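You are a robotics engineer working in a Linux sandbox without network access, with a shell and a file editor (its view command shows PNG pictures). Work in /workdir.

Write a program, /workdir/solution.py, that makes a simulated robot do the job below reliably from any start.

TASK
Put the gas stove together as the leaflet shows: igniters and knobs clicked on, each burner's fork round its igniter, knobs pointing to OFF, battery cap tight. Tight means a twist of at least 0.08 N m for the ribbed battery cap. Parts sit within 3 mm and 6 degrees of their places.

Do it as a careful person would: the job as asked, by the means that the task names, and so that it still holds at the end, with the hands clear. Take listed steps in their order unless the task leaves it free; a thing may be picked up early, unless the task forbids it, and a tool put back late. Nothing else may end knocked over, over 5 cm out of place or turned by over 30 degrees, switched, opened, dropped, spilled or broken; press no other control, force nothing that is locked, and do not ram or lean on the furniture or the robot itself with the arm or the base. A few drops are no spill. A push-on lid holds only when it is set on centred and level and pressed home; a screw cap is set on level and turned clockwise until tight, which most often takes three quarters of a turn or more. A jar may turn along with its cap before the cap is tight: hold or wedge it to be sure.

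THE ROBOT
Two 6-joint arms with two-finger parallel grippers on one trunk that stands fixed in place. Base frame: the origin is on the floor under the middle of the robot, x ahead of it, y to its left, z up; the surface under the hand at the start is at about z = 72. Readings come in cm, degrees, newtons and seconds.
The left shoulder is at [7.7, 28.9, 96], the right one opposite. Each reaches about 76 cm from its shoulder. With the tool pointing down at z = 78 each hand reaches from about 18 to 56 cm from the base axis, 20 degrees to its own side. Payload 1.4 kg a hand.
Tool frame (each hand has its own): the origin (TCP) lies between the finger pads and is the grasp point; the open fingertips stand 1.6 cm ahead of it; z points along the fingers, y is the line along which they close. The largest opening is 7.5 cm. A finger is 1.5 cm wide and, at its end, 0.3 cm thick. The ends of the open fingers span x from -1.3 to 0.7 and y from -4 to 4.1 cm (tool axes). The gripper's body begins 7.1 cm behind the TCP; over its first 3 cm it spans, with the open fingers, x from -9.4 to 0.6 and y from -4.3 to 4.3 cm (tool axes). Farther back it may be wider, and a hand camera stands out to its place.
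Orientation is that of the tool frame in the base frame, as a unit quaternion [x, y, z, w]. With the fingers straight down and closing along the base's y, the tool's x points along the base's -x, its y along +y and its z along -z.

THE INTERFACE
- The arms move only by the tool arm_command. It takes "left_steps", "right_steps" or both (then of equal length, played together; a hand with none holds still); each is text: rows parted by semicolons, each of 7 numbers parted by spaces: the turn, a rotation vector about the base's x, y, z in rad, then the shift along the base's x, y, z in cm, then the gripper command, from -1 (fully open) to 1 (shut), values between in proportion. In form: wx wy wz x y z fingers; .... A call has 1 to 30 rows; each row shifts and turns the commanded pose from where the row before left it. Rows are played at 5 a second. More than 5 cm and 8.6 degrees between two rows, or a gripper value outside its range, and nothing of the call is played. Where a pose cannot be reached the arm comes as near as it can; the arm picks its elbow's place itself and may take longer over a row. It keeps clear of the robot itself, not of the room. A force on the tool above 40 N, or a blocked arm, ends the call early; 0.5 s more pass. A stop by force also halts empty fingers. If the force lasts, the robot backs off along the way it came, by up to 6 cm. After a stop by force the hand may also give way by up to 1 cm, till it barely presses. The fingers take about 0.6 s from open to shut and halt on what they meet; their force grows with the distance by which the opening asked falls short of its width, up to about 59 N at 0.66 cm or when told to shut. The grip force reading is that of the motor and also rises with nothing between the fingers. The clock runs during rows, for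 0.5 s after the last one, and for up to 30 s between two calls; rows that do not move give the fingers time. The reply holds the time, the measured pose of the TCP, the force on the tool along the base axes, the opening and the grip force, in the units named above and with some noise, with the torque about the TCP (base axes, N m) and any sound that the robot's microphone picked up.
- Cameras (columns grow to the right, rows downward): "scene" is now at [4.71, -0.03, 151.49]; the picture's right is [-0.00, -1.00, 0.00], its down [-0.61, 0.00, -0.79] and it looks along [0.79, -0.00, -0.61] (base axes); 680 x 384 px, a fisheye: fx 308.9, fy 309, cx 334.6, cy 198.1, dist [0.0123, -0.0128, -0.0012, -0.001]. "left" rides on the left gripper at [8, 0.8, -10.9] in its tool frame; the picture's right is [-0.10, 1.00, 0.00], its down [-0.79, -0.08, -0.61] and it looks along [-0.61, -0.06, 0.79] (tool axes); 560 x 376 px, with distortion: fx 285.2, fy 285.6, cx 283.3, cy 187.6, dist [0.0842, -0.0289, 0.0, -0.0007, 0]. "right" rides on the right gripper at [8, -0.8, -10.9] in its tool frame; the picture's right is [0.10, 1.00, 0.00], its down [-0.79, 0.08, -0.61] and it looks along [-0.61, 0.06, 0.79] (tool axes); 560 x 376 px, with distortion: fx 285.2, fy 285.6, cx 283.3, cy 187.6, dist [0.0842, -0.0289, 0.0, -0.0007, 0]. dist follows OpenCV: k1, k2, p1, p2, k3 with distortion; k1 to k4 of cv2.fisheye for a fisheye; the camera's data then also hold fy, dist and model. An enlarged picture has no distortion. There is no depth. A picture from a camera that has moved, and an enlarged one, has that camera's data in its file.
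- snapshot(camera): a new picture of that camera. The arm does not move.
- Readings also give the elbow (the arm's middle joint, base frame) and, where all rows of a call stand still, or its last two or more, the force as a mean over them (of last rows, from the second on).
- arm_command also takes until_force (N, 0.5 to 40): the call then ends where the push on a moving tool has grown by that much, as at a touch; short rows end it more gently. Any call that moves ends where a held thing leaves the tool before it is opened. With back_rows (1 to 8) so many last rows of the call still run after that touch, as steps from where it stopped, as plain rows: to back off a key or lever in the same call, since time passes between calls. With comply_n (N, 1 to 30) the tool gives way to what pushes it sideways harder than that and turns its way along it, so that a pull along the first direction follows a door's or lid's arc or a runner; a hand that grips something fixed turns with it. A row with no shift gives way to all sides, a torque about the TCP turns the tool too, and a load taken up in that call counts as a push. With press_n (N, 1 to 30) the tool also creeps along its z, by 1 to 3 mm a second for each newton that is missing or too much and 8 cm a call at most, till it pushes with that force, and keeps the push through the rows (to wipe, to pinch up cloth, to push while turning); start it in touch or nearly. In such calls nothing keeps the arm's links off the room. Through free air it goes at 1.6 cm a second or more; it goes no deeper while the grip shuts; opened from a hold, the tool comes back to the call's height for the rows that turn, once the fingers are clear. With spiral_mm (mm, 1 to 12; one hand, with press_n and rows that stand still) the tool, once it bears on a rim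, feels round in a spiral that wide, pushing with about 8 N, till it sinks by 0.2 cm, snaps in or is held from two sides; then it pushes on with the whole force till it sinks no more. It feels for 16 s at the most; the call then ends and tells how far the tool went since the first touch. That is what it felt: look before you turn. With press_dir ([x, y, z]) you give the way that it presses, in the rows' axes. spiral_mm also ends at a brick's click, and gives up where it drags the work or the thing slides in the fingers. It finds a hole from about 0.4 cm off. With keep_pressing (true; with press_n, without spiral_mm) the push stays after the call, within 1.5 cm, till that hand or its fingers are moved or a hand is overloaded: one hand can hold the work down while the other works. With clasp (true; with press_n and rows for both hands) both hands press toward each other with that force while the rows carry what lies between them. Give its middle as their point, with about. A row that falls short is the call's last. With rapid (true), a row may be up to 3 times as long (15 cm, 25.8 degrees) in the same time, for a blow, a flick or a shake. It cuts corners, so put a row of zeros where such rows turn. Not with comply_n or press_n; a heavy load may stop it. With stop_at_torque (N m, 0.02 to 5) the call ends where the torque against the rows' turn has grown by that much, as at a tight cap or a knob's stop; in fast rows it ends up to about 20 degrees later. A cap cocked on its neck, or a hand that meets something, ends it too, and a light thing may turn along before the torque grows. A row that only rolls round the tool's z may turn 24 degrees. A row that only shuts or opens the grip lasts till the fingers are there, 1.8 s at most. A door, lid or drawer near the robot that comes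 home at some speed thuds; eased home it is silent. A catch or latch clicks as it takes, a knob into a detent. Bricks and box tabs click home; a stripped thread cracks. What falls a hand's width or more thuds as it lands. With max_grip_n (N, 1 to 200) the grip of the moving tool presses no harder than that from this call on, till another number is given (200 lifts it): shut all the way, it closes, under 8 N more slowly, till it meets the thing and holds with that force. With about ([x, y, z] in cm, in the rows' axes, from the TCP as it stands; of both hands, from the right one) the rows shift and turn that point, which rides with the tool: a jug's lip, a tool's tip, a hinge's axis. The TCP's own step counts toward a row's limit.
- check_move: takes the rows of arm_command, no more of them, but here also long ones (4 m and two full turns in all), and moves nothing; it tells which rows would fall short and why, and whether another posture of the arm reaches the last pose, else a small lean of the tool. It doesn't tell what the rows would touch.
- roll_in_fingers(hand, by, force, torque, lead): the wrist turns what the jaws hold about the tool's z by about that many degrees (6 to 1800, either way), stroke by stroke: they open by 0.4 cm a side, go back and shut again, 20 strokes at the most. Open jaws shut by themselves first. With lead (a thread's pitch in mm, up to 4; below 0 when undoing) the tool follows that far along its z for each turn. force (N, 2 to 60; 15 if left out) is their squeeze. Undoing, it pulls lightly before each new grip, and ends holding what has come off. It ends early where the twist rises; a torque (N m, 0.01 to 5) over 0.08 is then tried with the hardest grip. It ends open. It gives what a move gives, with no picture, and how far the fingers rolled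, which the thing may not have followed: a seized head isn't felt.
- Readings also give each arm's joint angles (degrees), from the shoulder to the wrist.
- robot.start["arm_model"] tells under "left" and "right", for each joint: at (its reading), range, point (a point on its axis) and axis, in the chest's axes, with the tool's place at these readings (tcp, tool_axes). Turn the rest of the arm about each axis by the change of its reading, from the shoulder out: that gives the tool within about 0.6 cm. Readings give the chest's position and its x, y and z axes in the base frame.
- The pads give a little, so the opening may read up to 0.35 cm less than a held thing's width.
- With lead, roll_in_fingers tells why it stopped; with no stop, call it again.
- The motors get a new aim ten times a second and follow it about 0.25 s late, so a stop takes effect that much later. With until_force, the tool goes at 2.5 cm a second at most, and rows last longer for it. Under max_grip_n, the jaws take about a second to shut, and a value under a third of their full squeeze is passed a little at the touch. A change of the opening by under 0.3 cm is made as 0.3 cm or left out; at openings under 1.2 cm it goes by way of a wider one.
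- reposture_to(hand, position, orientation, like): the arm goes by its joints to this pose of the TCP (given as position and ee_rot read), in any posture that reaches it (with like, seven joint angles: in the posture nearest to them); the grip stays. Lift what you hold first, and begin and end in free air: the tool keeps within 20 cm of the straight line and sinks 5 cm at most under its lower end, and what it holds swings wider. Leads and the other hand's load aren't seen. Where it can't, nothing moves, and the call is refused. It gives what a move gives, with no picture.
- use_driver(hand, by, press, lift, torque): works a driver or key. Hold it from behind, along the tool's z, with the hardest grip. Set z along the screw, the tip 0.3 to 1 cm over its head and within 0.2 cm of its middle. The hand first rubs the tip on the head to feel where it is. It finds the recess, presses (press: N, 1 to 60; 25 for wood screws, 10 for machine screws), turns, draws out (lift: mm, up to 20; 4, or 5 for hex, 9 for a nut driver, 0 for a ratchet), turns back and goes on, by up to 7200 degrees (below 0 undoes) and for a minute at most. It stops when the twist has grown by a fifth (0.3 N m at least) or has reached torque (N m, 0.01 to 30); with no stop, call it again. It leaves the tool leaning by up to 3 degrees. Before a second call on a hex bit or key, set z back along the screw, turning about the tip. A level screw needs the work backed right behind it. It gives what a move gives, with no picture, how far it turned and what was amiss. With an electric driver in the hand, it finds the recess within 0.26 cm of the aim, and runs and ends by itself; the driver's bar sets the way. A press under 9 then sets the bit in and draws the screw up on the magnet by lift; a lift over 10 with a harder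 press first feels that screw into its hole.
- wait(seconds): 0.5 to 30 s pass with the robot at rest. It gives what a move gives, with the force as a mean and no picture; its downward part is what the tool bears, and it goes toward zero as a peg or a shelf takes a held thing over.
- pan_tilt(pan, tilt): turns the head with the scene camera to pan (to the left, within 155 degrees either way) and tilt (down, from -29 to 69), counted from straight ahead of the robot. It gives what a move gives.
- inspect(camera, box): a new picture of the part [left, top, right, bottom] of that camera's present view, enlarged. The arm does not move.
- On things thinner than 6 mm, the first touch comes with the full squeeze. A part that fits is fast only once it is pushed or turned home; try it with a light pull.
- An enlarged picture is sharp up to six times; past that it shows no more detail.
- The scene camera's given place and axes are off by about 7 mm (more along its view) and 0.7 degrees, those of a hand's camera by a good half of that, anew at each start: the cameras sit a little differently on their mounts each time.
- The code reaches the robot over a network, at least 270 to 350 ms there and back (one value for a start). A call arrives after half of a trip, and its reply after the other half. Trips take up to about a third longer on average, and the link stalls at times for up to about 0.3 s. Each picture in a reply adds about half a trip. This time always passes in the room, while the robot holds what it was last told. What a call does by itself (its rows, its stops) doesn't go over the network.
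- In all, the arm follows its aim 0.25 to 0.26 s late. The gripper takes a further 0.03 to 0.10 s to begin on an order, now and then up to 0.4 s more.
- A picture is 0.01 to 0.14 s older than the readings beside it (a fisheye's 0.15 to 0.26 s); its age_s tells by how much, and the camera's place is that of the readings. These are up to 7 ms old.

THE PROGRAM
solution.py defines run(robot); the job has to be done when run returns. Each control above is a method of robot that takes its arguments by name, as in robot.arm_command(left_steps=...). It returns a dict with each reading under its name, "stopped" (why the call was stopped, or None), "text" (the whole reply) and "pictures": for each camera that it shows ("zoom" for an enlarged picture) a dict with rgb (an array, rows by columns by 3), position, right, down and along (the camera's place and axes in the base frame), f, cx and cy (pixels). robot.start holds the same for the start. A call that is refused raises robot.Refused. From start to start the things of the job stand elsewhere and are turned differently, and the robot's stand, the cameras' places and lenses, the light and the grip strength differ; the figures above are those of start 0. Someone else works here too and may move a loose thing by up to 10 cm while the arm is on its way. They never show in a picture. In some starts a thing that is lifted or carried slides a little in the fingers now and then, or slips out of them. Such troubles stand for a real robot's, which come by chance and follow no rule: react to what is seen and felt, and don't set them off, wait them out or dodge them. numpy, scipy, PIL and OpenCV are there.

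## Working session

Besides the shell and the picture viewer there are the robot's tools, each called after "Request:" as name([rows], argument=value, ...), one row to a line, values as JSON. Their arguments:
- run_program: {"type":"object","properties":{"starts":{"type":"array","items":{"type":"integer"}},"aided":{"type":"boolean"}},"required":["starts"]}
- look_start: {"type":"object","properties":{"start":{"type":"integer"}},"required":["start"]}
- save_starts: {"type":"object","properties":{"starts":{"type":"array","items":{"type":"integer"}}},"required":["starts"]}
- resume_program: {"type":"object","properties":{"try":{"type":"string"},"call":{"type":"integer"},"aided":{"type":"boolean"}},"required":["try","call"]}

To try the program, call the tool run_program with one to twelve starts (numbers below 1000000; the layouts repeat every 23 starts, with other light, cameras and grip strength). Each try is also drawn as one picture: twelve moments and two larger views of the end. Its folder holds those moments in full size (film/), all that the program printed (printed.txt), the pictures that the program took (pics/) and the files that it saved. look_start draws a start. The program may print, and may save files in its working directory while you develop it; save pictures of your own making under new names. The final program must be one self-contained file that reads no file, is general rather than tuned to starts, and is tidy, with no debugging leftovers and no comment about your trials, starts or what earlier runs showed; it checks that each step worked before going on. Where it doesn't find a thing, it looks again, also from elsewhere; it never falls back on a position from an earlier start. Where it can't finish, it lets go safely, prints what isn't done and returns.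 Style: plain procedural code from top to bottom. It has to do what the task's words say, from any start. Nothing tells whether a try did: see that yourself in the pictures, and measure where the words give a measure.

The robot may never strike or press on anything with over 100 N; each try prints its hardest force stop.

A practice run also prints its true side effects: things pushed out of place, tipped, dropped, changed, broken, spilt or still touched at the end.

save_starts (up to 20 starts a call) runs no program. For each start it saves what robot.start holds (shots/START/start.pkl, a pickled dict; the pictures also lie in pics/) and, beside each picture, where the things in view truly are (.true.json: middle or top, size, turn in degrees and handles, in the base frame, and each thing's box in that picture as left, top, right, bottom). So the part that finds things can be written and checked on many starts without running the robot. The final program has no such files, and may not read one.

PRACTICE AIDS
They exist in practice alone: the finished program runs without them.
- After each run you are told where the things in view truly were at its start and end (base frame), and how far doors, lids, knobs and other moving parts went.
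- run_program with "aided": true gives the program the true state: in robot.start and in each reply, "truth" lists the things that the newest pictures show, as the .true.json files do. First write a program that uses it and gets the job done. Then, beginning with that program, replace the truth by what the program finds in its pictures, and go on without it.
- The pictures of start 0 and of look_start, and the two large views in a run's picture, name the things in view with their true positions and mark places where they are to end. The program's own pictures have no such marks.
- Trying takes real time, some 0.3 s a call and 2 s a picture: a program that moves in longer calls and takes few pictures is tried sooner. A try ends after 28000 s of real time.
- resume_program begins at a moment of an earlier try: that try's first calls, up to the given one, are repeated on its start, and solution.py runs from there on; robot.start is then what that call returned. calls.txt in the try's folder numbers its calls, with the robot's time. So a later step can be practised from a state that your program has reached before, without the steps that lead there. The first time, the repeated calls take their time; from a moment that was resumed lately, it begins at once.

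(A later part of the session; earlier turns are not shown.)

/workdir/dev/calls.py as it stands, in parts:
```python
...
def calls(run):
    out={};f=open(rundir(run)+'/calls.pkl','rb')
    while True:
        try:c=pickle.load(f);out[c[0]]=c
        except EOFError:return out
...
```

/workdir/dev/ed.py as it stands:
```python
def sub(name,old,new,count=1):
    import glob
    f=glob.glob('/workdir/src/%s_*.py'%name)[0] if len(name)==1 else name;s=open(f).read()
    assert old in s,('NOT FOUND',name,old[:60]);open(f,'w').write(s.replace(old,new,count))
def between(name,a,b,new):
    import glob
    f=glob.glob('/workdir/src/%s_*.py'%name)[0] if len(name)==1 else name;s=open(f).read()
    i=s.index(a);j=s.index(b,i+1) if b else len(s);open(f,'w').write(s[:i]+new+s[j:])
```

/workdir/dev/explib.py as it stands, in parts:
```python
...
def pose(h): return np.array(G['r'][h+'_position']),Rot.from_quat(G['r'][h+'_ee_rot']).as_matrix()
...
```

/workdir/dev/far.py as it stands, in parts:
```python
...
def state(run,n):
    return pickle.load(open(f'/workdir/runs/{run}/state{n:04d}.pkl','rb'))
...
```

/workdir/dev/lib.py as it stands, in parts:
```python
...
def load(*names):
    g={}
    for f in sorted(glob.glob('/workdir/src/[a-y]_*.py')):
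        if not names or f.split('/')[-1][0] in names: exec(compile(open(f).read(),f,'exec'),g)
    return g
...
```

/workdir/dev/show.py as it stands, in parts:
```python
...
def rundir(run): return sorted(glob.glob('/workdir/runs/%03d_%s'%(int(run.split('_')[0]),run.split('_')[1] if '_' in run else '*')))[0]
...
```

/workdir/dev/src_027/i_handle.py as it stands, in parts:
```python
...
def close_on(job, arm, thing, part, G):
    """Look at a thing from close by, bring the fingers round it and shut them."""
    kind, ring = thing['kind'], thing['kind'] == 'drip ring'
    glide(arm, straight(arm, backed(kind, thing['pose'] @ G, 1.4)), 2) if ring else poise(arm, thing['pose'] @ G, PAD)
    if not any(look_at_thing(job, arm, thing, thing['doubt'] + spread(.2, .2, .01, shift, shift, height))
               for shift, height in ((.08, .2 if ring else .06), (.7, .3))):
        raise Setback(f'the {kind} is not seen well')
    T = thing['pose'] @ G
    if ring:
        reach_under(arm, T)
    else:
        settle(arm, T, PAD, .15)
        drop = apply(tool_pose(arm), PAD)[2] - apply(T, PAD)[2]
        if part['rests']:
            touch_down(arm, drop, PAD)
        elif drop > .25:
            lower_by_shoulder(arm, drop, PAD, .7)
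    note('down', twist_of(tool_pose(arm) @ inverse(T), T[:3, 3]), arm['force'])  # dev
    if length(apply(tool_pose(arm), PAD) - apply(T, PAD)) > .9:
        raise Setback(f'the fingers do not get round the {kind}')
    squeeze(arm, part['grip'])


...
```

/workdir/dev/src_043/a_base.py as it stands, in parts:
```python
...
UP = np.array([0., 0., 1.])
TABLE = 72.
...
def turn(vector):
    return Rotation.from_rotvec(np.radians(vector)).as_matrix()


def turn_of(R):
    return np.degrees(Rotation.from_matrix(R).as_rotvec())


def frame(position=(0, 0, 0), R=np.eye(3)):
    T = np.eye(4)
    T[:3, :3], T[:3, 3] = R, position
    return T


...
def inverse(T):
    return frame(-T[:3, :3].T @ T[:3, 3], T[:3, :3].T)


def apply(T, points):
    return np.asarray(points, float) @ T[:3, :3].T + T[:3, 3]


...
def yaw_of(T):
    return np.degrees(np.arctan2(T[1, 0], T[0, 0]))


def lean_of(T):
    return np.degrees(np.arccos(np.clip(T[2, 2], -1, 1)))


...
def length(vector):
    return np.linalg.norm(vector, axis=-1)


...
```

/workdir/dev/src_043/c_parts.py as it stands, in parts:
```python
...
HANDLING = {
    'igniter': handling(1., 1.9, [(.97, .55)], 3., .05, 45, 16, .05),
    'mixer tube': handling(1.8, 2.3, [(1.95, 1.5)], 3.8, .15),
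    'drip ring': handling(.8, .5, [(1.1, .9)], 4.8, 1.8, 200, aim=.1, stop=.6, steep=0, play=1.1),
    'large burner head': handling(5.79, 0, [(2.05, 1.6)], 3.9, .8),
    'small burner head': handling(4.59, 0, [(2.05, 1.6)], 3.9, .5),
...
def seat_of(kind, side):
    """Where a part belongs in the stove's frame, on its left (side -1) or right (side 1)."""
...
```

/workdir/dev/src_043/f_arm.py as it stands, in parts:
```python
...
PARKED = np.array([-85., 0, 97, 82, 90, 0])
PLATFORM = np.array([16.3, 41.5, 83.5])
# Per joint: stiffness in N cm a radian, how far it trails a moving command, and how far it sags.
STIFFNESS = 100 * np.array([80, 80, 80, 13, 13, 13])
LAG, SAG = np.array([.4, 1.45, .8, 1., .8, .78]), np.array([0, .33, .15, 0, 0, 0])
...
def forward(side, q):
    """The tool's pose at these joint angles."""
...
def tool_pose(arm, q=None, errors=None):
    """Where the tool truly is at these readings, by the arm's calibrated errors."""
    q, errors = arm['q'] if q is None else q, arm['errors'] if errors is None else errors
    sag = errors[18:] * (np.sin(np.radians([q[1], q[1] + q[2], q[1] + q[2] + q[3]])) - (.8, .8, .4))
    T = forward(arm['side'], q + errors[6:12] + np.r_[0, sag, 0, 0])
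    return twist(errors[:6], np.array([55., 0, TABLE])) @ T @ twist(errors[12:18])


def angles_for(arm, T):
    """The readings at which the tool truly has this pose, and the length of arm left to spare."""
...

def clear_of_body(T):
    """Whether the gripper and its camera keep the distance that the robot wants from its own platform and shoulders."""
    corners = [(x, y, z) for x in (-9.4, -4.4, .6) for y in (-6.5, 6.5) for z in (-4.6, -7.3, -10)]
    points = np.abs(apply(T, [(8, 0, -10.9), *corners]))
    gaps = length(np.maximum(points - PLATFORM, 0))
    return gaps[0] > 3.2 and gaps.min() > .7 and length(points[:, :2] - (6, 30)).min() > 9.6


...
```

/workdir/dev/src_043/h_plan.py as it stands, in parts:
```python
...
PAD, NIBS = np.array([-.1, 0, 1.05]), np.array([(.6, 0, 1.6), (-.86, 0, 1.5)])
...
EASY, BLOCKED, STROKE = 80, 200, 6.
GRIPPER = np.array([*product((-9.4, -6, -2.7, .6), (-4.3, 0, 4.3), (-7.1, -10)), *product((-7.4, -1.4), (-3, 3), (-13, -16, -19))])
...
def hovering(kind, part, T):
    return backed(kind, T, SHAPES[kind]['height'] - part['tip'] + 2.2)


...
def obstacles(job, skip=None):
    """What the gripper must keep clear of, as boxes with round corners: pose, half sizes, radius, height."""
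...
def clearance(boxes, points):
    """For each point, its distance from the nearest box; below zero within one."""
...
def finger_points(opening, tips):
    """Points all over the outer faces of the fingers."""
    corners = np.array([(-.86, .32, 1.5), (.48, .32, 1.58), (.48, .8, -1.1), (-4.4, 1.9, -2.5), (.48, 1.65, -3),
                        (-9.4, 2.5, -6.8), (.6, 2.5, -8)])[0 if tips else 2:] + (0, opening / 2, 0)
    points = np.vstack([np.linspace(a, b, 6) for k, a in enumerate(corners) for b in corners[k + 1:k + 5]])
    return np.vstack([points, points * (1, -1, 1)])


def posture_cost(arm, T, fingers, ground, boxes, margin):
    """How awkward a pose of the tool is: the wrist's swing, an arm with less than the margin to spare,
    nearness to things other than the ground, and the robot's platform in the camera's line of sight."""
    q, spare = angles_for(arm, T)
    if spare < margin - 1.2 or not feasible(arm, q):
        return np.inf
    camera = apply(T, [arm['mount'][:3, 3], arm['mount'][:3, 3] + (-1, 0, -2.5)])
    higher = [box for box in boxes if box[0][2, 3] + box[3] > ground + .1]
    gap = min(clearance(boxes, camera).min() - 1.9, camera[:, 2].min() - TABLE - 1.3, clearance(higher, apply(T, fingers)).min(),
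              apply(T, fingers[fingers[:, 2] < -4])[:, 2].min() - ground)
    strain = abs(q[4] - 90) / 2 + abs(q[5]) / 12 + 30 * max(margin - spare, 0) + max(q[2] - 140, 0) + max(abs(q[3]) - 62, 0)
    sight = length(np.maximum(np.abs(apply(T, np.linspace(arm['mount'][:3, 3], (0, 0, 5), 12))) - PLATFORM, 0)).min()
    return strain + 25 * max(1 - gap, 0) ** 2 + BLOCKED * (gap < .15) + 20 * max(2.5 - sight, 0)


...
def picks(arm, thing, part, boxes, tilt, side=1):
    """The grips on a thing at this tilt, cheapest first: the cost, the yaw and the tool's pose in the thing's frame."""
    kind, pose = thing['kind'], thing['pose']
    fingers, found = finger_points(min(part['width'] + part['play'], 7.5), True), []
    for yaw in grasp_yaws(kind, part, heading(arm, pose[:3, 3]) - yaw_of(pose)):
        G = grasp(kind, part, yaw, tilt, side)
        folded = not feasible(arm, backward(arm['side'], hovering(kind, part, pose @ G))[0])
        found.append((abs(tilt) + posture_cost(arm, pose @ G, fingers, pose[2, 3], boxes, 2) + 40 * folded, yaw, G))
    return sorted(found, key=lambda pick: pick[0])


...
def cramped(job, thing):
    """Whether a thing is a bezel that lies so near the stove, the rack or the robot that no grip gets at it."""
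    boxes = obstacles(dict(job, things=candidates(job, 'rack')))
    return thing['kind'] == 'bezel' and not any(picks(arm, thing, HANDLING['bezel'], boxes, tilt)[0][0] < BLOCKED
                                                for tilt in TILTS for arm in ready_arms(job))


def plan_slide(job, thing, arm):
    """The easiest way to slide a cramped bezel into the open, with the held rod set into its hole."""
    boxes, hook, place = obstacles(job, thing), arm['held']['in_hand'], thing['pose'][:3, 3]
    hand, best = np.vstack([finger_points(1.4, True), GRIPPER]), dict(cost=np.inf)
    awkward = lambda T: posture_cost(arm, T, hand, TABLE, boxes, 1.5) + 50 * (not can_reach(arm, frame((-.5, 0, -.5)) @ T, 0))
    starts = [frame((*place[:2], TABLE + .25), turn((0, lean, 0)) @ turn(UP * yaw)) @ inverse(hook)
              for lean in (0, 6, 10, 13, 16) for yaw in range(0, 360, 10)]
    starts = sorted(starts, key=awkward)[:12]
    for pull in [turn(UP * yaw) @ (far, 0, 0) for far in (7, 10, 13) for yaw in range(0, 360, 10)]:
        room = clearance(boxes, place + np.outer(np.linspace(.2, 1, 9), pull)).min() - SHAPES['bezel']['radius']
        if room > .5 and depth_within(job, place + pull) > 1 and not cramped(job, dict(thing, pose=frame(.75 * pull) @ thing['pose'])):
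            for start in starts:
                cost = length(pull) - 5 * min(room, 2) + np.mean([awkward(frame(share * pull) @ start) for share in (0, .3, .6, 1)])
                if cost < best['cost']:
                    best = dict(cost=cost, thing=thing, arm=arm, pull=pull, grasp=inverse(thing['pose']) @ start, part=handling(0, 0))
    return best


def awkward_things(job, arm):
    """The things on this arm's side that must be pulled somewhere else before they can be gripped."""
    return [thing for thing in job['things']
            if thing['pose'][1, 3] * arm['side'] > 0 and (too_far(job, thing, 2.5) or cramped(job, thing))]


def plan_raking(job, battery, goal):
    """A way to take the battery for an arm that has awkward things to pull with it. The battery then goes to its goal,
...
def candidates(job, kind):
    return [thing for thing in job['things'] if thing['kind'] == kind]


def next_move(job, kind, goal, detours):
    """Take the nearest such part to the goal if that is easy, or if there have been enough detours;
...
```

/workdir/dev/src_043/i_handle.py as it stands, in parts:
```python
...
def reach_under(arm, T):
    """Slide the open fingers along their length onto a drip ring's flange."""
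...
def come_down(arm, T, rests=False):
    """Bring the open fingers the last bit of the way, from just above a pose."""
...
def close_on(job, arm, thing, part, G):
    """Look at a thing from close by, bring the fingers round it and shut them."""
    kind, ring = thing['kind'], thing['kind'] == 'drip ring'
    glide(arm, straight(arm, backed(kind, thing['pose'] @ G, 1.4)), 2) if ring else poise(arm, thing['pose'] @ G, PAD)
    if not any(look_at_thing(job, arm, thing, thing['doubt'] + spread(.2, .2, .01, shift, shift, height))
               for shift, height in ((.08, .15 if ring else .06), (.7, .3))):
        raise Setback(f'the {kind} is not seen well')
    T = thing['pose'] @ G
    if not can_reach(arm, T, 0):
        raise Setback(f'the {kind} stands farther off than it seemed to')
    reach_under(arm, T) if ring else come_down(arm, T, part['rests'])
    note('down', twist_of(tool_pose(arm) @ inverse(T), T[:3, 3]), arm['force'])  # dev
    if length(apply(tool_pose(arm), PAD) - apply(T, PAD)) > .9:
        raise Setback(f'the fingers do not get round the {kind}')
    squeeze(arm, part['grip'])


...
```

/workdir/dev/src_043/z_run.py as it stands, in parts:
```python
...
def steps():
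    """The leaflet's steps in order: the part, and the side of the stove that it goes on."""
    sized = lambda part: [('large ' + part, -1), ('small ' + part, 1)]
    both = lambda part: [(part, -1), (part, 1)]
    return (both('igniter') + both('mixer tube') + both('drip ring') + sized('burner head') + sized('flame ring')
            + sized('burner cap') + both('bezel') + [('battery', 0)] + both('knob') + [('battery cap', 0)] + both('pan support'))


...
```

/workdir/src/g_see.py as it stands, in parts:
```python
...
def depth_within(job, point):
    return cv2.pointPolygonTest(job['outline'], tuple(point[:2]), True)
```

```bash
cd /workdir/dev; cat > l10i.py <<'EOF'
from rk import *
import time
for run,n in (('044_start10',146),('044_start148',154)):
  job=state(run,n);arm=job['arms']['left']
  print([(t['kind'],t['pose'][:3,3].round(1).tolist()) for t in job['things'] if t['kind'] in('bezel','rack','battery','small burner cap')],job['stove'][:3,3],arm['errors'].round(1))
  bat=candidates(job,'battery')[0]
  p=plan_raking(job,bat,job['stove']@seat_of('battery',0));T=bat['pose']@p['grasp'];q,sp=angles_for(arm,T)
  print('pick',p['cost'],180-lean_of(T),yaw_of(T),q.round(),'read pose',forward(1,q)[:3,3].round(1))
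  arm['held']=dict(HANDLING['battery'],kind='battery',in_hand=inverse(p['grasp']));job['things']=[t for t in job['things'] if t is not bat]
  th=awkward_things(job,arm)[0];boxes=obstacles(job,th);place=th['pose'][:3,3];hook=arm['held']['in_hand']
  t=time.time();print(plan_slide(job,th,arm)['cost'],time.time()-t)
  for far in (7,10,13):
    print(far,[(yaw,round(float(clearance(boxes, place + np.outer(np.linspace(.2, 1, 9), pull)).min()-2.3),1),round(depth_within(job,place+pull),1),cramped(job,dict(th,pose=frame(.75*pull)@th['pose']))) for yaw in range(280,340,10) for pull in [turn(UP*yaw)@(far,0,0)]])
  hand=np.vstack([finger_points(1.4, True), GRIPPER])
  for lean in (0,6,10,16,22,28):
    r=[]
    for yaw in range(0,360,10):
      S=frame((*place[:2],72.25),turn((0,lean,0))@turn(UP*yaw))@inverse(hook);r.append((posture_cost(arm,S,hand,72,boxes,1.5),yaw))
    print(lean,[(round(float(min(c,999))),y) for c,y in sorted(r)[:4]])
EOF
timeout 200 python l10i.py
```

```text
[('rack', [21.7, 41.4, 72.0]), ('battery', [21.7, 41.4, 72.6]), ('small burner cap', [22.5, 13.5, 72.0]), ('bezel', [21.8, 59.1, 72.0]), ('bezel', [20.7, 24.3, 72.0])] [41.8434642  39.27243851 72.        ] [ 0.  -1.4 -0.4  2.  -0.4  0.8 -0.1  0.6  0.7  2.5  1.8  2.6 -0.1 -0.
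 -0.1  0.   0.  -0.   0.7 -0.2  0.5]
pick 9.730673761287362 0.06596612369637 -104.02721764639722 [-46.  11. 146.  21.  89.  27.] read pose [20.9 42.3 77.7]
inf 0.346951961517334
7 [(280, -0.7, 3.3, True), (290, -0.4, 4.5, True), (300, 0.4, 5.6, True), (310, 0.2, 6.6, True), (320, -0.9, 7.5, True), (330, -1.7, 8.2, True)]
10 [(280, -3.7, 3.8, False), (290, -2.5, 5.5, False), (300, -0.8, 7.0, False), (310, 0.2, 8.5, False), (320, -1.2, 9.8, False), (330, -2.6, 10.8, True)]
13 [(280, -3.8, 4.2, False), (290, -2.6, 6.4, False), (300, -0.8, 8.5, False), (310, -0.1, 10.4, False), (320, -1.2, 12.0, False), (330, -2.4, 13.4, False)]
0 [(999, 0), (999, 10), (999, 20), (999, 30)]
6 [(58, 40), (60, 20), (61, 30), (999, 0)]
10 [(15, 340), (23, 350), (31, 0), (34, 50)]
16 [(13, 70), (16, 10), (17, 0), (21, 60)]
22 [(10, 100), (11, 290), (14, 90), (21, 300)]
28 [(10, 110), (11, 120), (14, 270), (14, 280)]
[('rack', [19.4, 41.3, 72.0]), ('battery', [19.4, 41.3, 72.6]), ('bezel', [19.5, 59.1, 72.0]), ('small burner cap', [20.4, 13.5, 72.0]), ('bezel', [18.7, 23.8, 72.0])] [39.59559525 39.28604931 72.        ] [-0.  -1.3  0.   0.  -0.2  0.8 -0.   0.6  0.7  1.9  1.8  2.7 -0.1  0.
 -0.   0.  -0.  -0.   0.5  0.   0.6]
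pick 15.416918648273795 5.985537942545136 -89.81737954509316 [-52.  14. 143.  25.  85.  35.] read pose [20.6 42.4 77.7]
inf 0.3626086711883545
7 [(280, -1.1, 3.3, True), (290, -0.8, 4.5, True), (300, 0.0, 5.6, True), (310, 0.3, 6.6, True), (320, -0.9, 7.5, True), (330, -1.9, 8.3, True)]
10 [(280, -3.8, 3.8, False), (290, -2.7, 5.5, False), (300, -0.9, 7.1, False), (310, 0.3, 8.5, False), (320, -1.0, 9.8, False), (330, -2.3, 10.8, True)]
13 [(280, -3.8, 4.2, False), (290, -2.7, 6.4, False), (300, -0.9, 8.5, False), (310, -0.5, 10.4, False), (320, -1.0, 12.0, False), (330, -2.4, 13.4, False)]
0 [(63, 10), (65, 20), (999, 0), (999, 30)]
6 [(54, 340), (54, 350), (55, 330), (56, 0)]
10 [(39, 320), (51, 330), (55, 340), (55, 350)]
16 [(239, 60), (242, 310), (246, 50), (254, 320)]
22 [(15, 90), (15, 280), (23, 80), (28, 290)]
28 [(12, 250), (12, 100), (17, 90), (22, 270)]
```

```bash
cd /workdir/dev; cat > l10j.py <<'EOF'
from rk import *
def gaps(T):
    out=[]
    for y,zs in ((6.5,(-4.6,-7.3,-10)),(4.3,(-7.1,-10)),(6.5,(-7.3,-10))):
        pts=np.abs(apply(T,[(x,s*y,z) for x in np.linspace(-9.4,.6,6) for s in (-1,1) for z in zs]));out.append(length(np.maximum(pts-PLATFORM,0)).min())
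    cam=np.abs(apply(T,[(8,0,-10.9)]))
    w=np.abs(apply(T,[(-4.4,0,-16.6),(-4.4,0,-12)]))
    return np.round(out+[length(np.maximum(cam-PLATFORM,0)).min(),length(cam[0,:2]-(6,30)),length(w[:,:2]-(6,30)).min()],1)
for run in ('44_start10','44_start148'):
  C=pickle.load(open(rundir(run)+'/calls.pkl','rb'))
  if run=='44_start10': print(type(C),len(C),str(C[150])[:900])
  notes=[l.split('|',1)[1].strip() for l in open(rundir(run)+'/notes.txt')]
  for l in notes:
    w=l.split()
    if len(w)>2 and w[1] in('gripped','thing','pulse','down','SETBACK','lower') and w[0].isdigit() and 47<int(w[0])<(210 if run=='44_start10' else 222):
      n=int(w[0])
      for f in glob.glob(rundir(run)+'/k%04d_*.pkl'%n)[:1]:
        p=pickle.load(open(f,'rb'));j=state('0'+run,47);arm=j['arms']['left'];T=p['pose']@inverse(arm['mount']);q,_=angles_for(arm,T);R=forward(1,q)
        print(run,l[:60],'| read',R[:3,3].round(1),round(yaw_of(R)),round(180-lean_of(R)),q.round(),gaps(R))
      if w[1] in('pulse','down','SETBACK'): print('      ',l[:100])
EOF
timeout 200 python l10j.py 2>&1 | cut -c1-260
```

```text
Traceback (most recent call last):
  File "/workdir/dev/l10j.py", line 11, in <module>
    if run=='44_start10': print(type(C),len(C),str(C[150])[:900])
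                                                   ~^^^^^
IndexError: tuple index out of range
```

```bash
cd /workdir/dev; sed -i "/if run=='44_start10': print/d" l10j.py; timeout 200 python l10j.py 2>&1 | cut -c1-260
```

```text
44_start10 49 thing igniter 0.97 [0.07,0.16,0.,-0.19,-0.04,0.03] 0.99 | read [20.6 47.6 81.5] -106 3 [-54.  10. 134.  33.  90.  20.] [ 7.6  8.2  8.8  8.8 15.4 26.2]
44_start10 51 thing igniter 0.97 [0.01,0.02,0.,-0.07,0.02,0.02] 1.02 | read [20.9 48.3 77.4] -106 5 [-55.  17. 138.  20.  89.  19.] [ 7.6  7.   7.6  4.4 15.6 26.1]
       52 pulse [0.83,0.,0.] [1.02,-0.05,0.2]
       53 pulse [-0.21,0.48,0.] [-0.14,0.44,0.03]
       54 down [0.31,0.37,-0.19,0.01,-0.04,0.04] [-1.2,0.,2.2]
       62 pulse [0.42,0.13,0.] [0.73,-0.02,-0.08]
       63 pulse [-0.39,0.46,0.] [-0.78,0.61,-0.02]
       64 pulse [0.3,0.,0.] [0.11,0.03,-0.02]
       65 pulse [0.29,0.,0.] [-0.,0.,0.]
       66 pulse [0.26,0.,0.] [0.36,-0.01,0.]
       67 pulse [-0.16,0.,0.] [-0.25,0.05,0.03]
       68 pulse [0.12,0.,0.] [0.22,0.07,0.01]
44_start10 79 thing igniter 0.92 [-0.11,0.18,0.,-0.36,-0.02,0.02] 0.98 | read [21.6 36.2 81.2] 150 10 [ -7.   8. 142.  39.  95. -37.] [ 3.3  6.1  5.8  9.8 14.  21.5]
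44_start10 81 thing igniter 0.94 [-0.03,0.07,0.,0.04,0.03,0.] 0.98 | read [22.7 36.4 77. ] 150 7 [ -7.  15. 146.  24.  95. -37.] [ 3.   4.4  3.3  5.2 14.3 21.8]
       82 pulse [0.84,0.49,0.] [1.02,0.35,-0.13]
       83 down [0.32,0.84,-0.02,-0.25,-0.06,-0.06] [-2.3,-0.4,2.6]
       91 pulse [0.38,-0.,0.] [0.34,0.02,0.01]
44_start10 102 thing mixer tube 0.92 [-0.22,0.15,0.,-0.14,-0.08,-0.04]  | read [20.2 52.8 80.4] -118 3 [-59.  20. 124.  33.  90.   3.] [12.  11.8 12.5  8.3 18.4 30.4]
44_start10 104 thing mixer tube 0.80 [-0.43,0.2,0.,0.01,-0.03,-0.02] 0. | read [20.5 53.4 77.5] -118 5 [-59.  23. 127.  24.  89.   3.] [12.2 11.5 12.2  5.8 18.6 30.4]
       105 pulse [0.36,-0.43,0.] [0.44,-0.33,0.26]
       106 down [0.39,-0.23,0.11,-0.03,-0.06,0.01] [-1.,0.,2.]
       114 pulse [0.33,-0.,0.] [0.5,-0.09,0.09]
       115 pulse [-0.,0.29,0.] [0.02,0.36,-0.07]
44_start10 125 thing mixer tube 0.90 [0.08,0.22,-0.,-0.24,0.04,-0.05] 0 | read [21.5 31.  79.9] 163 10 [  1.  11. 141.  37.  91. -16.] [ 3.8  5.9  5.7  8.5 10.4 21.8]
44_start10 127 thing mixer tube 0.91 [0.2,0.41,0.,0.04,0.02,-0.02] 0.48 | read [22.8 31.  76.9] 163 6 [  1.  16. 144.  26.  91. -16.] [ 4.5  5.5  4.9  5.1 10.8 22.3]
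       128 pulse [0.61,0.38,0.] [0.63,0.42,-0.09]
       129 down [0.21,-0.31,-0.1,-0.16,0.02,0.03] [-1.6,1.3,2.6]
       137 pulse [0.78,-0.32,0.] [0.95,-0.51,0.]
       138 pulse [-0.,0.26,0.] [-0.02,0.33,0.09]
44_start10 148 thing battery 0.85 [0.45,0.21,-0.,-0.13,0.09,-0.03] 0.53 | read [20.7 42.4 81.3] -107 2 [-46.   3. 143.  32.  90.  27.] [ 3.   5.   5.3  8.7 12.9 22.4]
44_start10 150 thing battery 0.90 [0.34,-0.09,-0.,-0.,0.04,-0.01] 0.52 | read [20.8 42.5 81.2] -107 3 [-46.   3. 143.  31.  90.  27.] [ 3.   4.8  5.2  8.5 13.  22.5]
       151 pulse [-1.6,-0.,0.] [2.6,0.04,0.23]
       152 pulse [-1.6,-0.,0.] [2.7,-0.12,-0.2]
       155 down [-11.22,10.88,-0.46,-1.97,-1.94,9.97] [-0.5,-0.7,0.5]
       155 SETBACK the fingers do not get round the battery
44_start10 165 thing battery 0.94 [0.41,0.04,-0.,0.03,0.04,-0.02] 0.50 | read [20.8 42.5 81.6] -106 3 [-46.   2. 143.  32.  90.  28.] [ 3.2  5.3  5.6  8.9 12.9 22.3]
44_start10 167 thing battery 0.92 [0.3,-0.09,-0.,0.,0.01,-0.] 0.50 | read [20.9 42.6 81.4] -106 3 [-46.   2. 143.  31.  90.  28.] [ 3.1  5.1  5.4  8.6 13.1 22.4]
       168 pulse [-1.6,-0.09,0.] [2.31,-0.06,0.16]
       169 pulse [-1.6,-0.06,0.] [2.34,-0.08,0.05]
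       172 down [-14.01,12.98,-0.06,-2.49,-2.19,10.6] [-0.6,-0.9,0.6]
       172 SETBACK the fingers do not get round the battery
44_start10 179 thing battery 0.92 [-0.08,-0.3,-0.,0.05,-0.08,-0.01] 0.4 | read [20.7 42.6 81.3] -116 3 [-46.   8. 138.  36.  88.  18.] [ 4.3  5.6  6.2  9.1 12.8 23.9]
44_start10 181 thing battery 0.95 [-0.01,-0.26,-0.,0.12,-0.04,0.02] 0.5 | read [21.4 43.1 78.3] -116 2 [-46.  13. 141.  25.  88.  18.] [ 3.9  3.5  4.4  5.8 12.9 24. ]
       182 pulse [0.,-0.57,0.] [0.14,-0.38,0.]
       183 down [-0.24,0.02,0.07,-0.16,-0.02,-0.06] [-2.3,-1.6,2.3]
       192 pulse [0.64,0.,0.] [0.69,0.04,0.07]
44_start10 202 thing bezel 0.91 [-0.1,0.1,0.,-0.06,-0.12,0.07] 0.06 | read [20.2 60.7 76.9] -111 3 [-66.  36. 108.  33.  90.   3.] [18.6 18.3 18.6 11.8 25.2 37.3]
44_start10 204 thing bezel 0.90 [-0.09,0.04,0.,0.05,-0.05,0.04] 0.10 | read [20.8 61.2 75. ] -111 5 [-65.  39. 109.  28.  89.   3.] [18.9 18.6 18.9 11.6 25.6 37.4]
       205 pulse [0.45,-0.,0.] [0.18,0.14,0.11]
       206 pulse [0.35,-0.4,0.] [0.45,-0.53,-0.01]
       207 SETBACK stopped in row 4 (left hand): the force on the tool passed its limit at 40 N (the readin
44_start148 49 thing igniter 0.95 [-0.1,-0.07,-0.,0.01,-0.09,0.02] 1.02 | read [20.5 47.5 81.5] -162 2 [-46.  10. 134.  34.  90. -27.] [ 6.1  7.1  7.6  9.3 16.2 26. ]
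44_start148 51 thing igniter 0.99 [-0.02,-0.12,0.,0.01,-0.03,-0.01] 1.01 | read [21.2 48.  77.5] -162 5 [-46.  17. 138.  21.  89. -28.] [ 6.   5.6  6.   5.6 16.6 26.1]
       52 pulse [0.48,-0.34,0.] [0.47,-0.28,0.09]
       53 down [-0.8,0.81,0.07,-0.19,-0.17,-0.14] [-0.6,-1.5,1.7]
       61 pulse [1.22,0.,0.] [0.98,-0.08,-0.14]
       62 pulse [0.32,0.27,0.] [0.88,0.26,0.08]
       63 pulse [-0.64,0.22,0.] [-0.65,0.17,-0.12]
44_start148 74 thing igniter 0.97 [-0.1,-0.08,-0.,0.01,-0.05,0.02] 1.02 | read [21.3 36.6 81.3] 173 4 [-17.   4. 143.  37.  90. -24.] [ 4.7  6.7  6.7  9.2 11.3 21.4]
44_start148 76 thing igniter 0.35 [-0.05,-0.01,-0.,-0.01,0.04,0.] 1.03 | read [22.3 37.  77. ] 172 1 [-17.  12. 147.  21.  90. -25.] [ 4.6  4.9  4.7  4.5 11.7 21.7]
44_start148 77 thing igniter 0.35 [-0.01,0.,-0.,-0.04,0.04,0.04] 1.06 | read [22.3 36.9 77. ] 172 1 [-17.  12. 147.  21.  90. -25.] [ 4.6  4.9  4.7  4.5 11.7 21.7]
44_start148 77 SETBACK the igniter is not seen well | read [22.3 36.9 77. ] 172 1 [-17.  12. 147.  21.  90. -25.] [ 4.6  4.9  4.7  4.5 11.7 21.7]
       77 SETBACK the igniter is not seen well
44_start148 84 thing igniter 0.97 [0.03,-0.03,0.,-0.02,-0.01,0.03] 1.05 | read [21.3 36.6 81.4] 172 4 [-17.   4. 143.  37.  91. -24.] [ 4.7  6.7  6.7  9.3 11.3 21.4]
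44_start148 86 thing igniter 0.59 [-0.02,0.08,-0.,0.01,0.01,0.] 1.05 | read [22.4 37.  77.2] 172 1 [-17.  12. 147.  22.  90. -25.] [ 4.7  5.1  4.8  4.7 11.8 21.8]
       87 pulse [0.77,0.,0.] [0.56,0.07,0.02]
       88 down [-0.15,-0.,-0.05,0.08,-0.06,0.] [-2.1,0.1,0.9]
       96 pulse [0.67,0.14,0.] [0.22,0.12,-0.01]
       97 pulse [0.28,0.2,0.] [0.56,0.24,0.13]
       98 pulse [-0.18,0.,0.] [-0.45,-0.12,-0.1]
       99 pulse [0.3,0.15,0.] [0.57,0.13,0.04]
       100 pulse [-0.49,-0.08,0.] [-0.46,-0.13,0.01]
44_start148 111 thing mixer tube 0.91 [-0.23,0.04,0.,0.14,-0.08,-0.05] 0 | read [19.8 52.7 80.6] -124 3 [-59.  19. 125.  34.  89.  -3.] [11.  11.2 11.6  8.8 18.1 30.3]
44_start148 113 thing mixer tube 0.85 [-0.38,0.34,-0.,-0.02,-0.06,-0.] 0 | read [20.6 53.1 77.3] -124 4 [-58.  24. 127.  25.  89.  -2.] [11.4 11.  11.4  6.  18.5 30.5]
       114 pulse [0.51,-0.,0.] [0.35,0.09,0.01]
       115 down [0.57,-0.46,0.34,-0.12,0.1,-0.01] [-0.9,-1.,1.7]
       123 pulse [0.79,-0.39,0.] [0.81,-0.37,0.05]
44_start148 133 thing mixer tube 0.87 [0.13,0.24,0.,0.04,-0.01,-0.06] 0. | read [21.3 30.9 80.1] 143 4 [  6.   3. 148.  33.  91. -31.] [ 1.7  4.5  4.2  8.  11.1 19.7]
44_start148 135 thing mixer tube 0.93 [0.29,0.4,0.,0.03,0.05,-0.02] 0.52 | read [22.5 30.9 76.9] 143 1 [  6.  10. 151.  20.  91. -32.] [ 1.8  3.2  2.   4.4 11.7 20.2]
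       136 pulse [0.6,0.,0.] [0.51,-0.05,-0.09]
       137 down [-0.43,-0.31,-0.21,-0.2,-0.01,-0.04] [-0.3,-0.4,1.6]
       145 pulse [0.68,-0.66,0.] [-0.1,-0.81,0.08]
       146 pulse [0.67,0.32,0.] [0.56,0.36,0.04]
44_start148 156 thing battery 0.96 [0.33,0.02,0.,0.06,-0.07,-0.01] 0.59 | read [20.4 42.5 81.9] -93 5 [-52.   5. 140.  37.  86.  35.] [ 3.   5.5  5.6 10.4 14.7 22.8]
       157 SETBACK stopped in row 2 (left hand): the arm was blocked (arm near the robot's body); the comma
44_start148 164 thing battery 0.92 [0.28,0.01,-0.,0.06,-0.08,0.01] 0.59 | read [20.7 42.3 82.6] -93 5 [-51.   5. 139.  39.  86.  36.] [ 3.6  6.1  6.3 11.2 14.9 22.9]
44_start148 166 thing battery 0.94 [0.22,-0.,-0.,-0.01,0.08,0.01] 0.61 | read [21.1 42.9 80.8] -93 4 [-51.   7. 141.  32.  86.  36.] [ 2.1  4.4  4.5  9.4 15.2 23.2]
       167 pulse [-1.6,-0.15,0.] [1.41,-0.24,0.14]
       168 pulse [-1.6,-0.07,0.] [1.93,0.13,0.33]
       169 pulse [-1.6,-0.05,0.] [1.16,-0.09,0.09]
       170 pulse [-1.6,-0.,0.] [1.15,0.02,0.05]
       171 pulse [-1.6,-0.,0.] [1.38,0.05,0.18]
       172 pulse [-1.6,-0.04,0.] [0.7,-0.02,-0.01]
       173 pulse [-1.6,-0.1,0.] [0.81,-0.03,0.2]
       174 pulse [-1.6,-0.17,0.] [0.84,-0.25,0.07]
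       175 pulse [-1.36,-0.35,0.] [0.28,-0.45,0.12]
       178 down [-44.5,36.15,1.16,-1.97,-2.42,9.08] [-0.4,0.,1.1]
       178 SETBACK the fingers do not get round the battery
44_start148 188 thing battery 0.97 [0.2,0.04,0.,-0.03,-0.01,-0.03] 0.58 | read [20.6 42.2 81.7] -93 5 [-51.   5. 141.  36.  86.  36.] [ 2.7  5.2  5.4 10.2 14.7 22.6]
44_start148 190 thing battery 0.96 [0.13,-0.05,-0.,0.03,0.02,0.01] 0.59 | read [20.7 42.3 81.7] -93 5 [-51.   5. 141.  36.  86.  36.] [ 2.7  5.2  5.3 10.2 14.7 22.7]
       191 pulse [-1.6,-0.1,0.] [2.14,-0.14,0.21]
       192 pulse [-1.6,-0.06,0.] [2.45,-0.14,0.2]
       195 down [-25.81,20.3,0.22,-4.21,-4.63,10.9] [1.,-1.1,1.3]
       195 SETBACK the fingers do not get round the battery
44_start148 202 thing battery 0.93 [0.09,0.,0.,-0.01,0.04,0.] 0.59 | read [20.8 42.3 82.8] -93 4 [-51.   3. 140.  39.  86.  36.] [ 3.8  6.3  6.5 11.3 14.8 22.7]
44_start148 204 thing battery 0.93 [0.19,0.11,0.,-0.01,0.02,-0.01] 0.58 | read [21.3 43.  80. ] -93 4 [-51.   7. 143.  28.  86.  36.] [ 1.5  3.5  3.6  8.4 15.  22.8]
       205 pulse [-1.6,-0.,0.] [-0.03,-0.16,0.12]
       206 pulse [-1.6,0.,0.] [0.1,0.02,0.2]
       207 pulse [-1.6,0.09,0.] [-0.03,0.23,-0.05]
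       208 pulse [-1.6,0.,0.] [0.01,-0.,0.1]
       209 pulse [-1.6,-0.,0.] [0.11,0.02,0.04]
       210 pulse [-1.6,-0.,0.] [-0.01,0.,0.01]
       211 pulse [-1.6,0.,0.] [0.34,0.04,0.04]
       212 pulse [-1.6,-0.,0.] [0.,-0.,0.06]
       213 pulse [-1.6,-0.04,0.] [-0.12,-0.01,0.09]
       216 down [-12.68,10.88,0.04,-1.77,-1.93,8.25] [-0.7,-1.,0.9]
       216 SETBACK the fingers do not get round the battery
```

```bash
cd /workdir/dev; cat ../runs/04[0-3]*/notes.txt | awk -F'|' '{print $2}' | awk '$2=="settled"{dz=$7} $2=="down"&&dz!=""{print dz; dz=""} $2=="short"{dz=""}' | sort -g | awk '{a[NR]=$1} END{print NR, a[1],a[2],a[3],a[4],a[5],a[6],a[8],a[12],a[int(NR/2)],a[NR]}'
python - <<'EOF'
from ed import *
sub('f','''def clear_of_body(T):
    """Whether the gripper and its camera keep the distance that the robot wants from its own platform and shoulders."""
    corners = [(x, y, z) for x in (-9.4, -4.4, .6) for y in (-6.5, 6.5) for z in (-4.6, -7.3, -10)]
    points = np.abs(apply(T, [(8, 0, -10.9), *corners]))
    gaps = length(np.maximum(points - PLATFORM, 0))
    return gaps[0] > 3.2 and gaps.min() > .7 and length(points[:, :2] - (6, 30)).min() > 9.6
''','''def platform_gaps(points):
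    return length(np.maximum(np.abs(points) - PLATFORM, 0))


def clear_of_body(T):
    """Whether the gripper and its camera keep the distance that the robot wants from its own platform and shoulders."""
    points = apply(T, [(8, 0, -10.9), *HAND_CORNERS])
    gaps = platform_gaps(points)
    return gaps[0] > 3.2 and gaps.min() > .7 and length(np.abs(points[:, :2]) - (6, 30)).min() > 9.6
''')
sub('f','''PLATFORM = np.array([16.3, 41.5, 83.5])
''','''PLATFORM = np.array([16.3, 41.5, 83.5])
HAND_CORNERS = list(product((-9.4, -4.4, .6), (-6.5, 6.5), (-4.6, -7.3, -10)))
''')
sub('h','''    sight = length(np.maximum(np.abs(apply(T, np.linspace(arm['mount'][:3, 3], (0, 0, 5), 12))) - PLATFORM, 0)).min()
    return strain + 25 * max(1 - gap, 0) ** 2 + BLOCKED * (gap < .15) + 20 * max(2.5 - sight, 0)
''','''    sight = platform_gaps(apply(T, np.linspace(arm['mount'][:3, 3], (0, 0, 5), 12))).min()
    room = platform_gaps(apply(forward(arm['side'], q), HAND_CORNERS)).min()
    return strain + 25 * max(1 - gap, 0) ** 2 + BLOCKED * (gap < .15) + 20 * max(2.5 - sight, 0) + 12 * max(3.5 - room, 0)
''')
sub('h','''    nearness to things other than the ground, and the robot's platform in the camera's line of sight."""''','''    nearness to things other than the ground, and the robot's platform near the hand or in the camera's line of sight."""''')
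sub('h','''    """The grips on a thing at this tilt, cheapest first: the cost, the yaw and the tool's pose in the thing's frame."""''',
'''    """The grips on a thing at this tilt, cheapest first: the cost, the yaw and the tool's pose in the thing's frame.
    A grip like one that has failed costs more."""''')
sub('h','''        found.append((abs(tilt) + posture_cost(arm, pose @ G, fingers, pose[2, 3], boxes, 2) + 40 * folded, yaw, G))
''','''        failed = sum(length(turn_of(G[:3, :3] @ other[:3, :3].T)) < 14 for other in thing.get('failed', ()))
        found.append((abs(tilt) + posture_cost(arm, pose @ G, fingers, pose[2, 3], boxes, 2) + 40 * folded + 20 * failed, yaw, G))
''')
sub('h','''    starts = [frame((*place[:2], TABLE + .25), turn((0, lean, 0)) @ turn(UP * yaw)) @ inverse(hook)
              for lean in (0, 6, 10, 13, 16) for yaw in range(0, 360, 10)]''','''    starts = [frame((*place[:2], TABLE + .15 + lean / 100), turn((0, lean, 0)) @ turn(UP * yaw)) @ inverse(hook)
              for lean in (0, 6, 10, 13, 16, 20, 24) for yaw in range(0, 360, 10)]''')
sub('i','''    reach_under(arm, T) if ring else come_down(arm, T, part['rests'])
''','''    if ring:
        reach_under(arm, T)
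    elif (apply(tool_pose(arm), PAD) - apply(T, PAD))[2] < 2.4:
        come_down(arm, T, part['rests'])
''')
sub('i','''    if length(apply(tool_pose(arm), PAD) - apply(T, PAD)) > .9:
''','''    if length(apply(tool_pose(arm), PAD) - apply(T, PAD)) > .9:
        thing.setdefault('failed', []).append(G)
''')
EOF
cat > l10i.py <<'EOF'
from rk import *
import time
def gap(arm,T): return round(float(platform_gaps(apply(forward(arm['side'],angles_for(arm,T)[0]),HAND_CORNERS)).min()),1)
def desc(arm,T): return '%s tilt %d yaw %d q %s gap %s'%(arm['name'],180-lean_of(T),yaw_of(T),angles_for(arm,T)[0].round(),gap(arm,T))
for run,n in (('044_start10',47),('044_start148',47)):
  job=state(run,n);arm=job['arms']['left'];print(run)
  for kind,side in steps()[:12]:
    p=next_move(job,kind,job['stove']@seat_of(kind,side),0);th=p['thing']
    print('  ',kind,th['kind'],p['fetch'],round(p['cost']),desc(p['arm'],th['pose']@p['grasp']))
    job['things']=[t for t in job['things'] if t is not th];job['seated'].append((kind,seat_of(kind,side)))
  bat=candidates(job,'battery')[0]
  p=plan_raking(job,bat,job['stove']@seat_of('battery',0));T=bat['pose']@p['grasp']
  print('pick',round(p['cost']),p['fetch'],desc(arm,T))
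  arm['held']=dict(HANDLING['battery'],kind='battery',in_hand=inverse(p['grasp']));job['things']=[t for t in job['things'] if t is not bat]
  th=awkward_things(job,arm)[0];t=time.time();s=plan_slide(job,th,arm);print('slide',s['cost'],time.time()-t)
  if 'pull' in s:
    S=th['pose']@s['grasp'];print(s['pull'].round(1),lean_of(S@arm['held']['in_hand']),desc(arm,S),'|',desc(arm,frame(s['pull'])@S),'|',desc(arm,hovering('bezel',s['part'],S)))
    th['pose']=frame(.9*s['pull'])@th['pose'];arm['held']=None
    for side in (-1,1):
      p=next_move(job,'bezel',job['stove']@seat_of('bezel',side),0);print(p['fetch'],round(p['cost']),desc(p['arm'],p['thing']['pose']@p['grasp']));job['things']=[t for t in job['things'] if t is not p['thing']]
EOF
timeout 250 python l10i.py
```

```text
314 -2.06 -1.87 -1.86 -1.78 -1.78 -1.76 -1.58 -1.57 -1.03 0.01
044_start10
   igniter igniter False 3 left tilt 0 yaw -103 q [-55.  19. 138.  21.  89.  20.] gap 7.0
   igniter igniter False 43 left tilt 12 yaw 172 q [-14.  21. 142.  27.  93. -24.] gap 4.3
   mixer tube mixer tube False 2 left tilt 0 yaw -115 q [-59.  26. 127.  25.  89.   3.] gap 11.8
   mixer tube mixer tube False 41 left tilt 12 yaw 165 q [  1.  20. 143.  27.  91. -16.] gap 3.7
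   drip ring drip ring False 36 left tilt 51 yaw -11 q [-76.  49. 128. -53.  91.  88.] gap 23.6
   drip ring drip ring False 40 right tilt 51 yaw -139 q [ 15.  57. 100.  51.  44. -40.] gap 11.8
   large burner head large burner head False 26 left tilt 20 yaw -134 q [-48.  69.  51.  37.  89.  -4.] gap 36.3
   small burner head small burner head False 15 left tilt 5 yaw -147 q [25. 53. 85. 37. 92. 55.] gap 23.2
   large flame ring large flame ring False 2 left tilt 0 yaw -127 q [-54.  66.  58.  53.  89.  -4.] gap 30.0
   small flame ring small flame ring False 3 left tilt 0 yaw 140 q [ 41.  38. 115.  25.  87.  -1.] gap 8.1
   large burner cap large burner cap False 2 left tilt 0 yaw -106 q [-67.  56.  77.  43.  89.   4.] gap 27.5
   small burner cap small burner cap False 45 left tilt 23 yaw 155 q [ 40.  45. 113.  42.  81.  11.] gap 3.6
pick 10 False left tilt 5 yaw -114 q [-46.  17. 140.  27.  87.  17.] gap 3.6
slide 14.653232311036135 6.058083534240723
[ -0. -10.   0.] 13.00000000000008 left tilt 18 yaw 163 q [ 17.  26. 135.  36.  84.  -2.] gap 3.8 | left tilt 18 yaw 163 q [ 36.  32. 123.  39.  78.  16.] gap 3.6 | left tilt 18 yaw 163 q [ 17.  20. 133.  43.  84.  -2.] gap 4.1
False 2 left tilt 0 yaw -108 q [-65.  41. 108.  28.  89.   4.] gap 18.5
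False 47 left tilt 29 yaw 164 q [ 35.  47. 115.  44.  77.  15.] gap 3.6
044_start148
   igniter igniter False 4 left tilt 0 yaw -159 q [-46.  19. 138.  21.  89. -28.] gap 5.5
   igniter igniter False 67 left tilt 6 yaw 175 q [-17.  15. 147.  22.  91. -24.] gap 3.7
   mixer tube mixer tube False 2 left tilt 0 yaw -121 q [-58.  26. 127.  25.  89.  -2.] gap 11.0
   mixer tube mixer tube False 110 left tilt 6 yaw 145 q [  5.  12. 151.  20.  91. -32.] gap 0.9
   drip ring drip ring False 37 left tilt 52 yaw -15 q [-78.  49. 127. -52.  86.  84.] gap 23.6
   drip ring drip ring False 40 right tilt 51 yaw -139 q [ 15.  57. 100.  52.  44. -39.] gap 12.0
   large burner head large burner head False 26 left tilt 20 yaw -142 q [-48.  69.  51.  38.  85. -13.] gap 35.2
   small burner head small burner head False 16 left tilt 5 yaw -148 q [25. 52. 85. 38. 92. 53.] gap 23.2
   large flame ring large flame ring False 2 left tilt 0 yaw -125 q [-55.  66.  58.  54.  89.  -3.] gap 30.1
   small flame ring small flame ring False 3 left tilt 0 yaw 137 q [ 41.  38. 115.  25.  87.  -4.] gap 7.7
   large burner cap large burner cap False 1 left tilt 0 yaw -113 q [-66.  57.  76.  45.  89.  -3.] gap 26.9
   small burner cap small burner cap False 56 left tilt 23 yaw 151 q [ 42.  45. 112.  43.  82.   9.] gap 2.9
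pick 35 False left tilt 16 yaw -99 q [-53.  25. 132.  36.  82.  23.] gap 3.1
slide 23.61052385960119 5.916469097137451
[ 3.4 -9.4  0. ] 23.999999999999943 left tilt 31 yaw 90 q [ 34.  36. 125.  49.  88. -54.] gap 1.3 | left tilt 31 yaw 90 q [ 44.  47. 100.  61.  82. -46.] gap 4.6 | left tilt 31 yaw 90 q [ 34.  30. 125.  55.  88. -54.] gap 1.4
False 1 left tilt 0 yaw -114 q [-65.  41. 108.  29.  89.  -2.] gap 17.7
False 25 left tilt 16 yaw 147 q [ 39.  40. 119.  36.  86.   3.] gap 3.5
```

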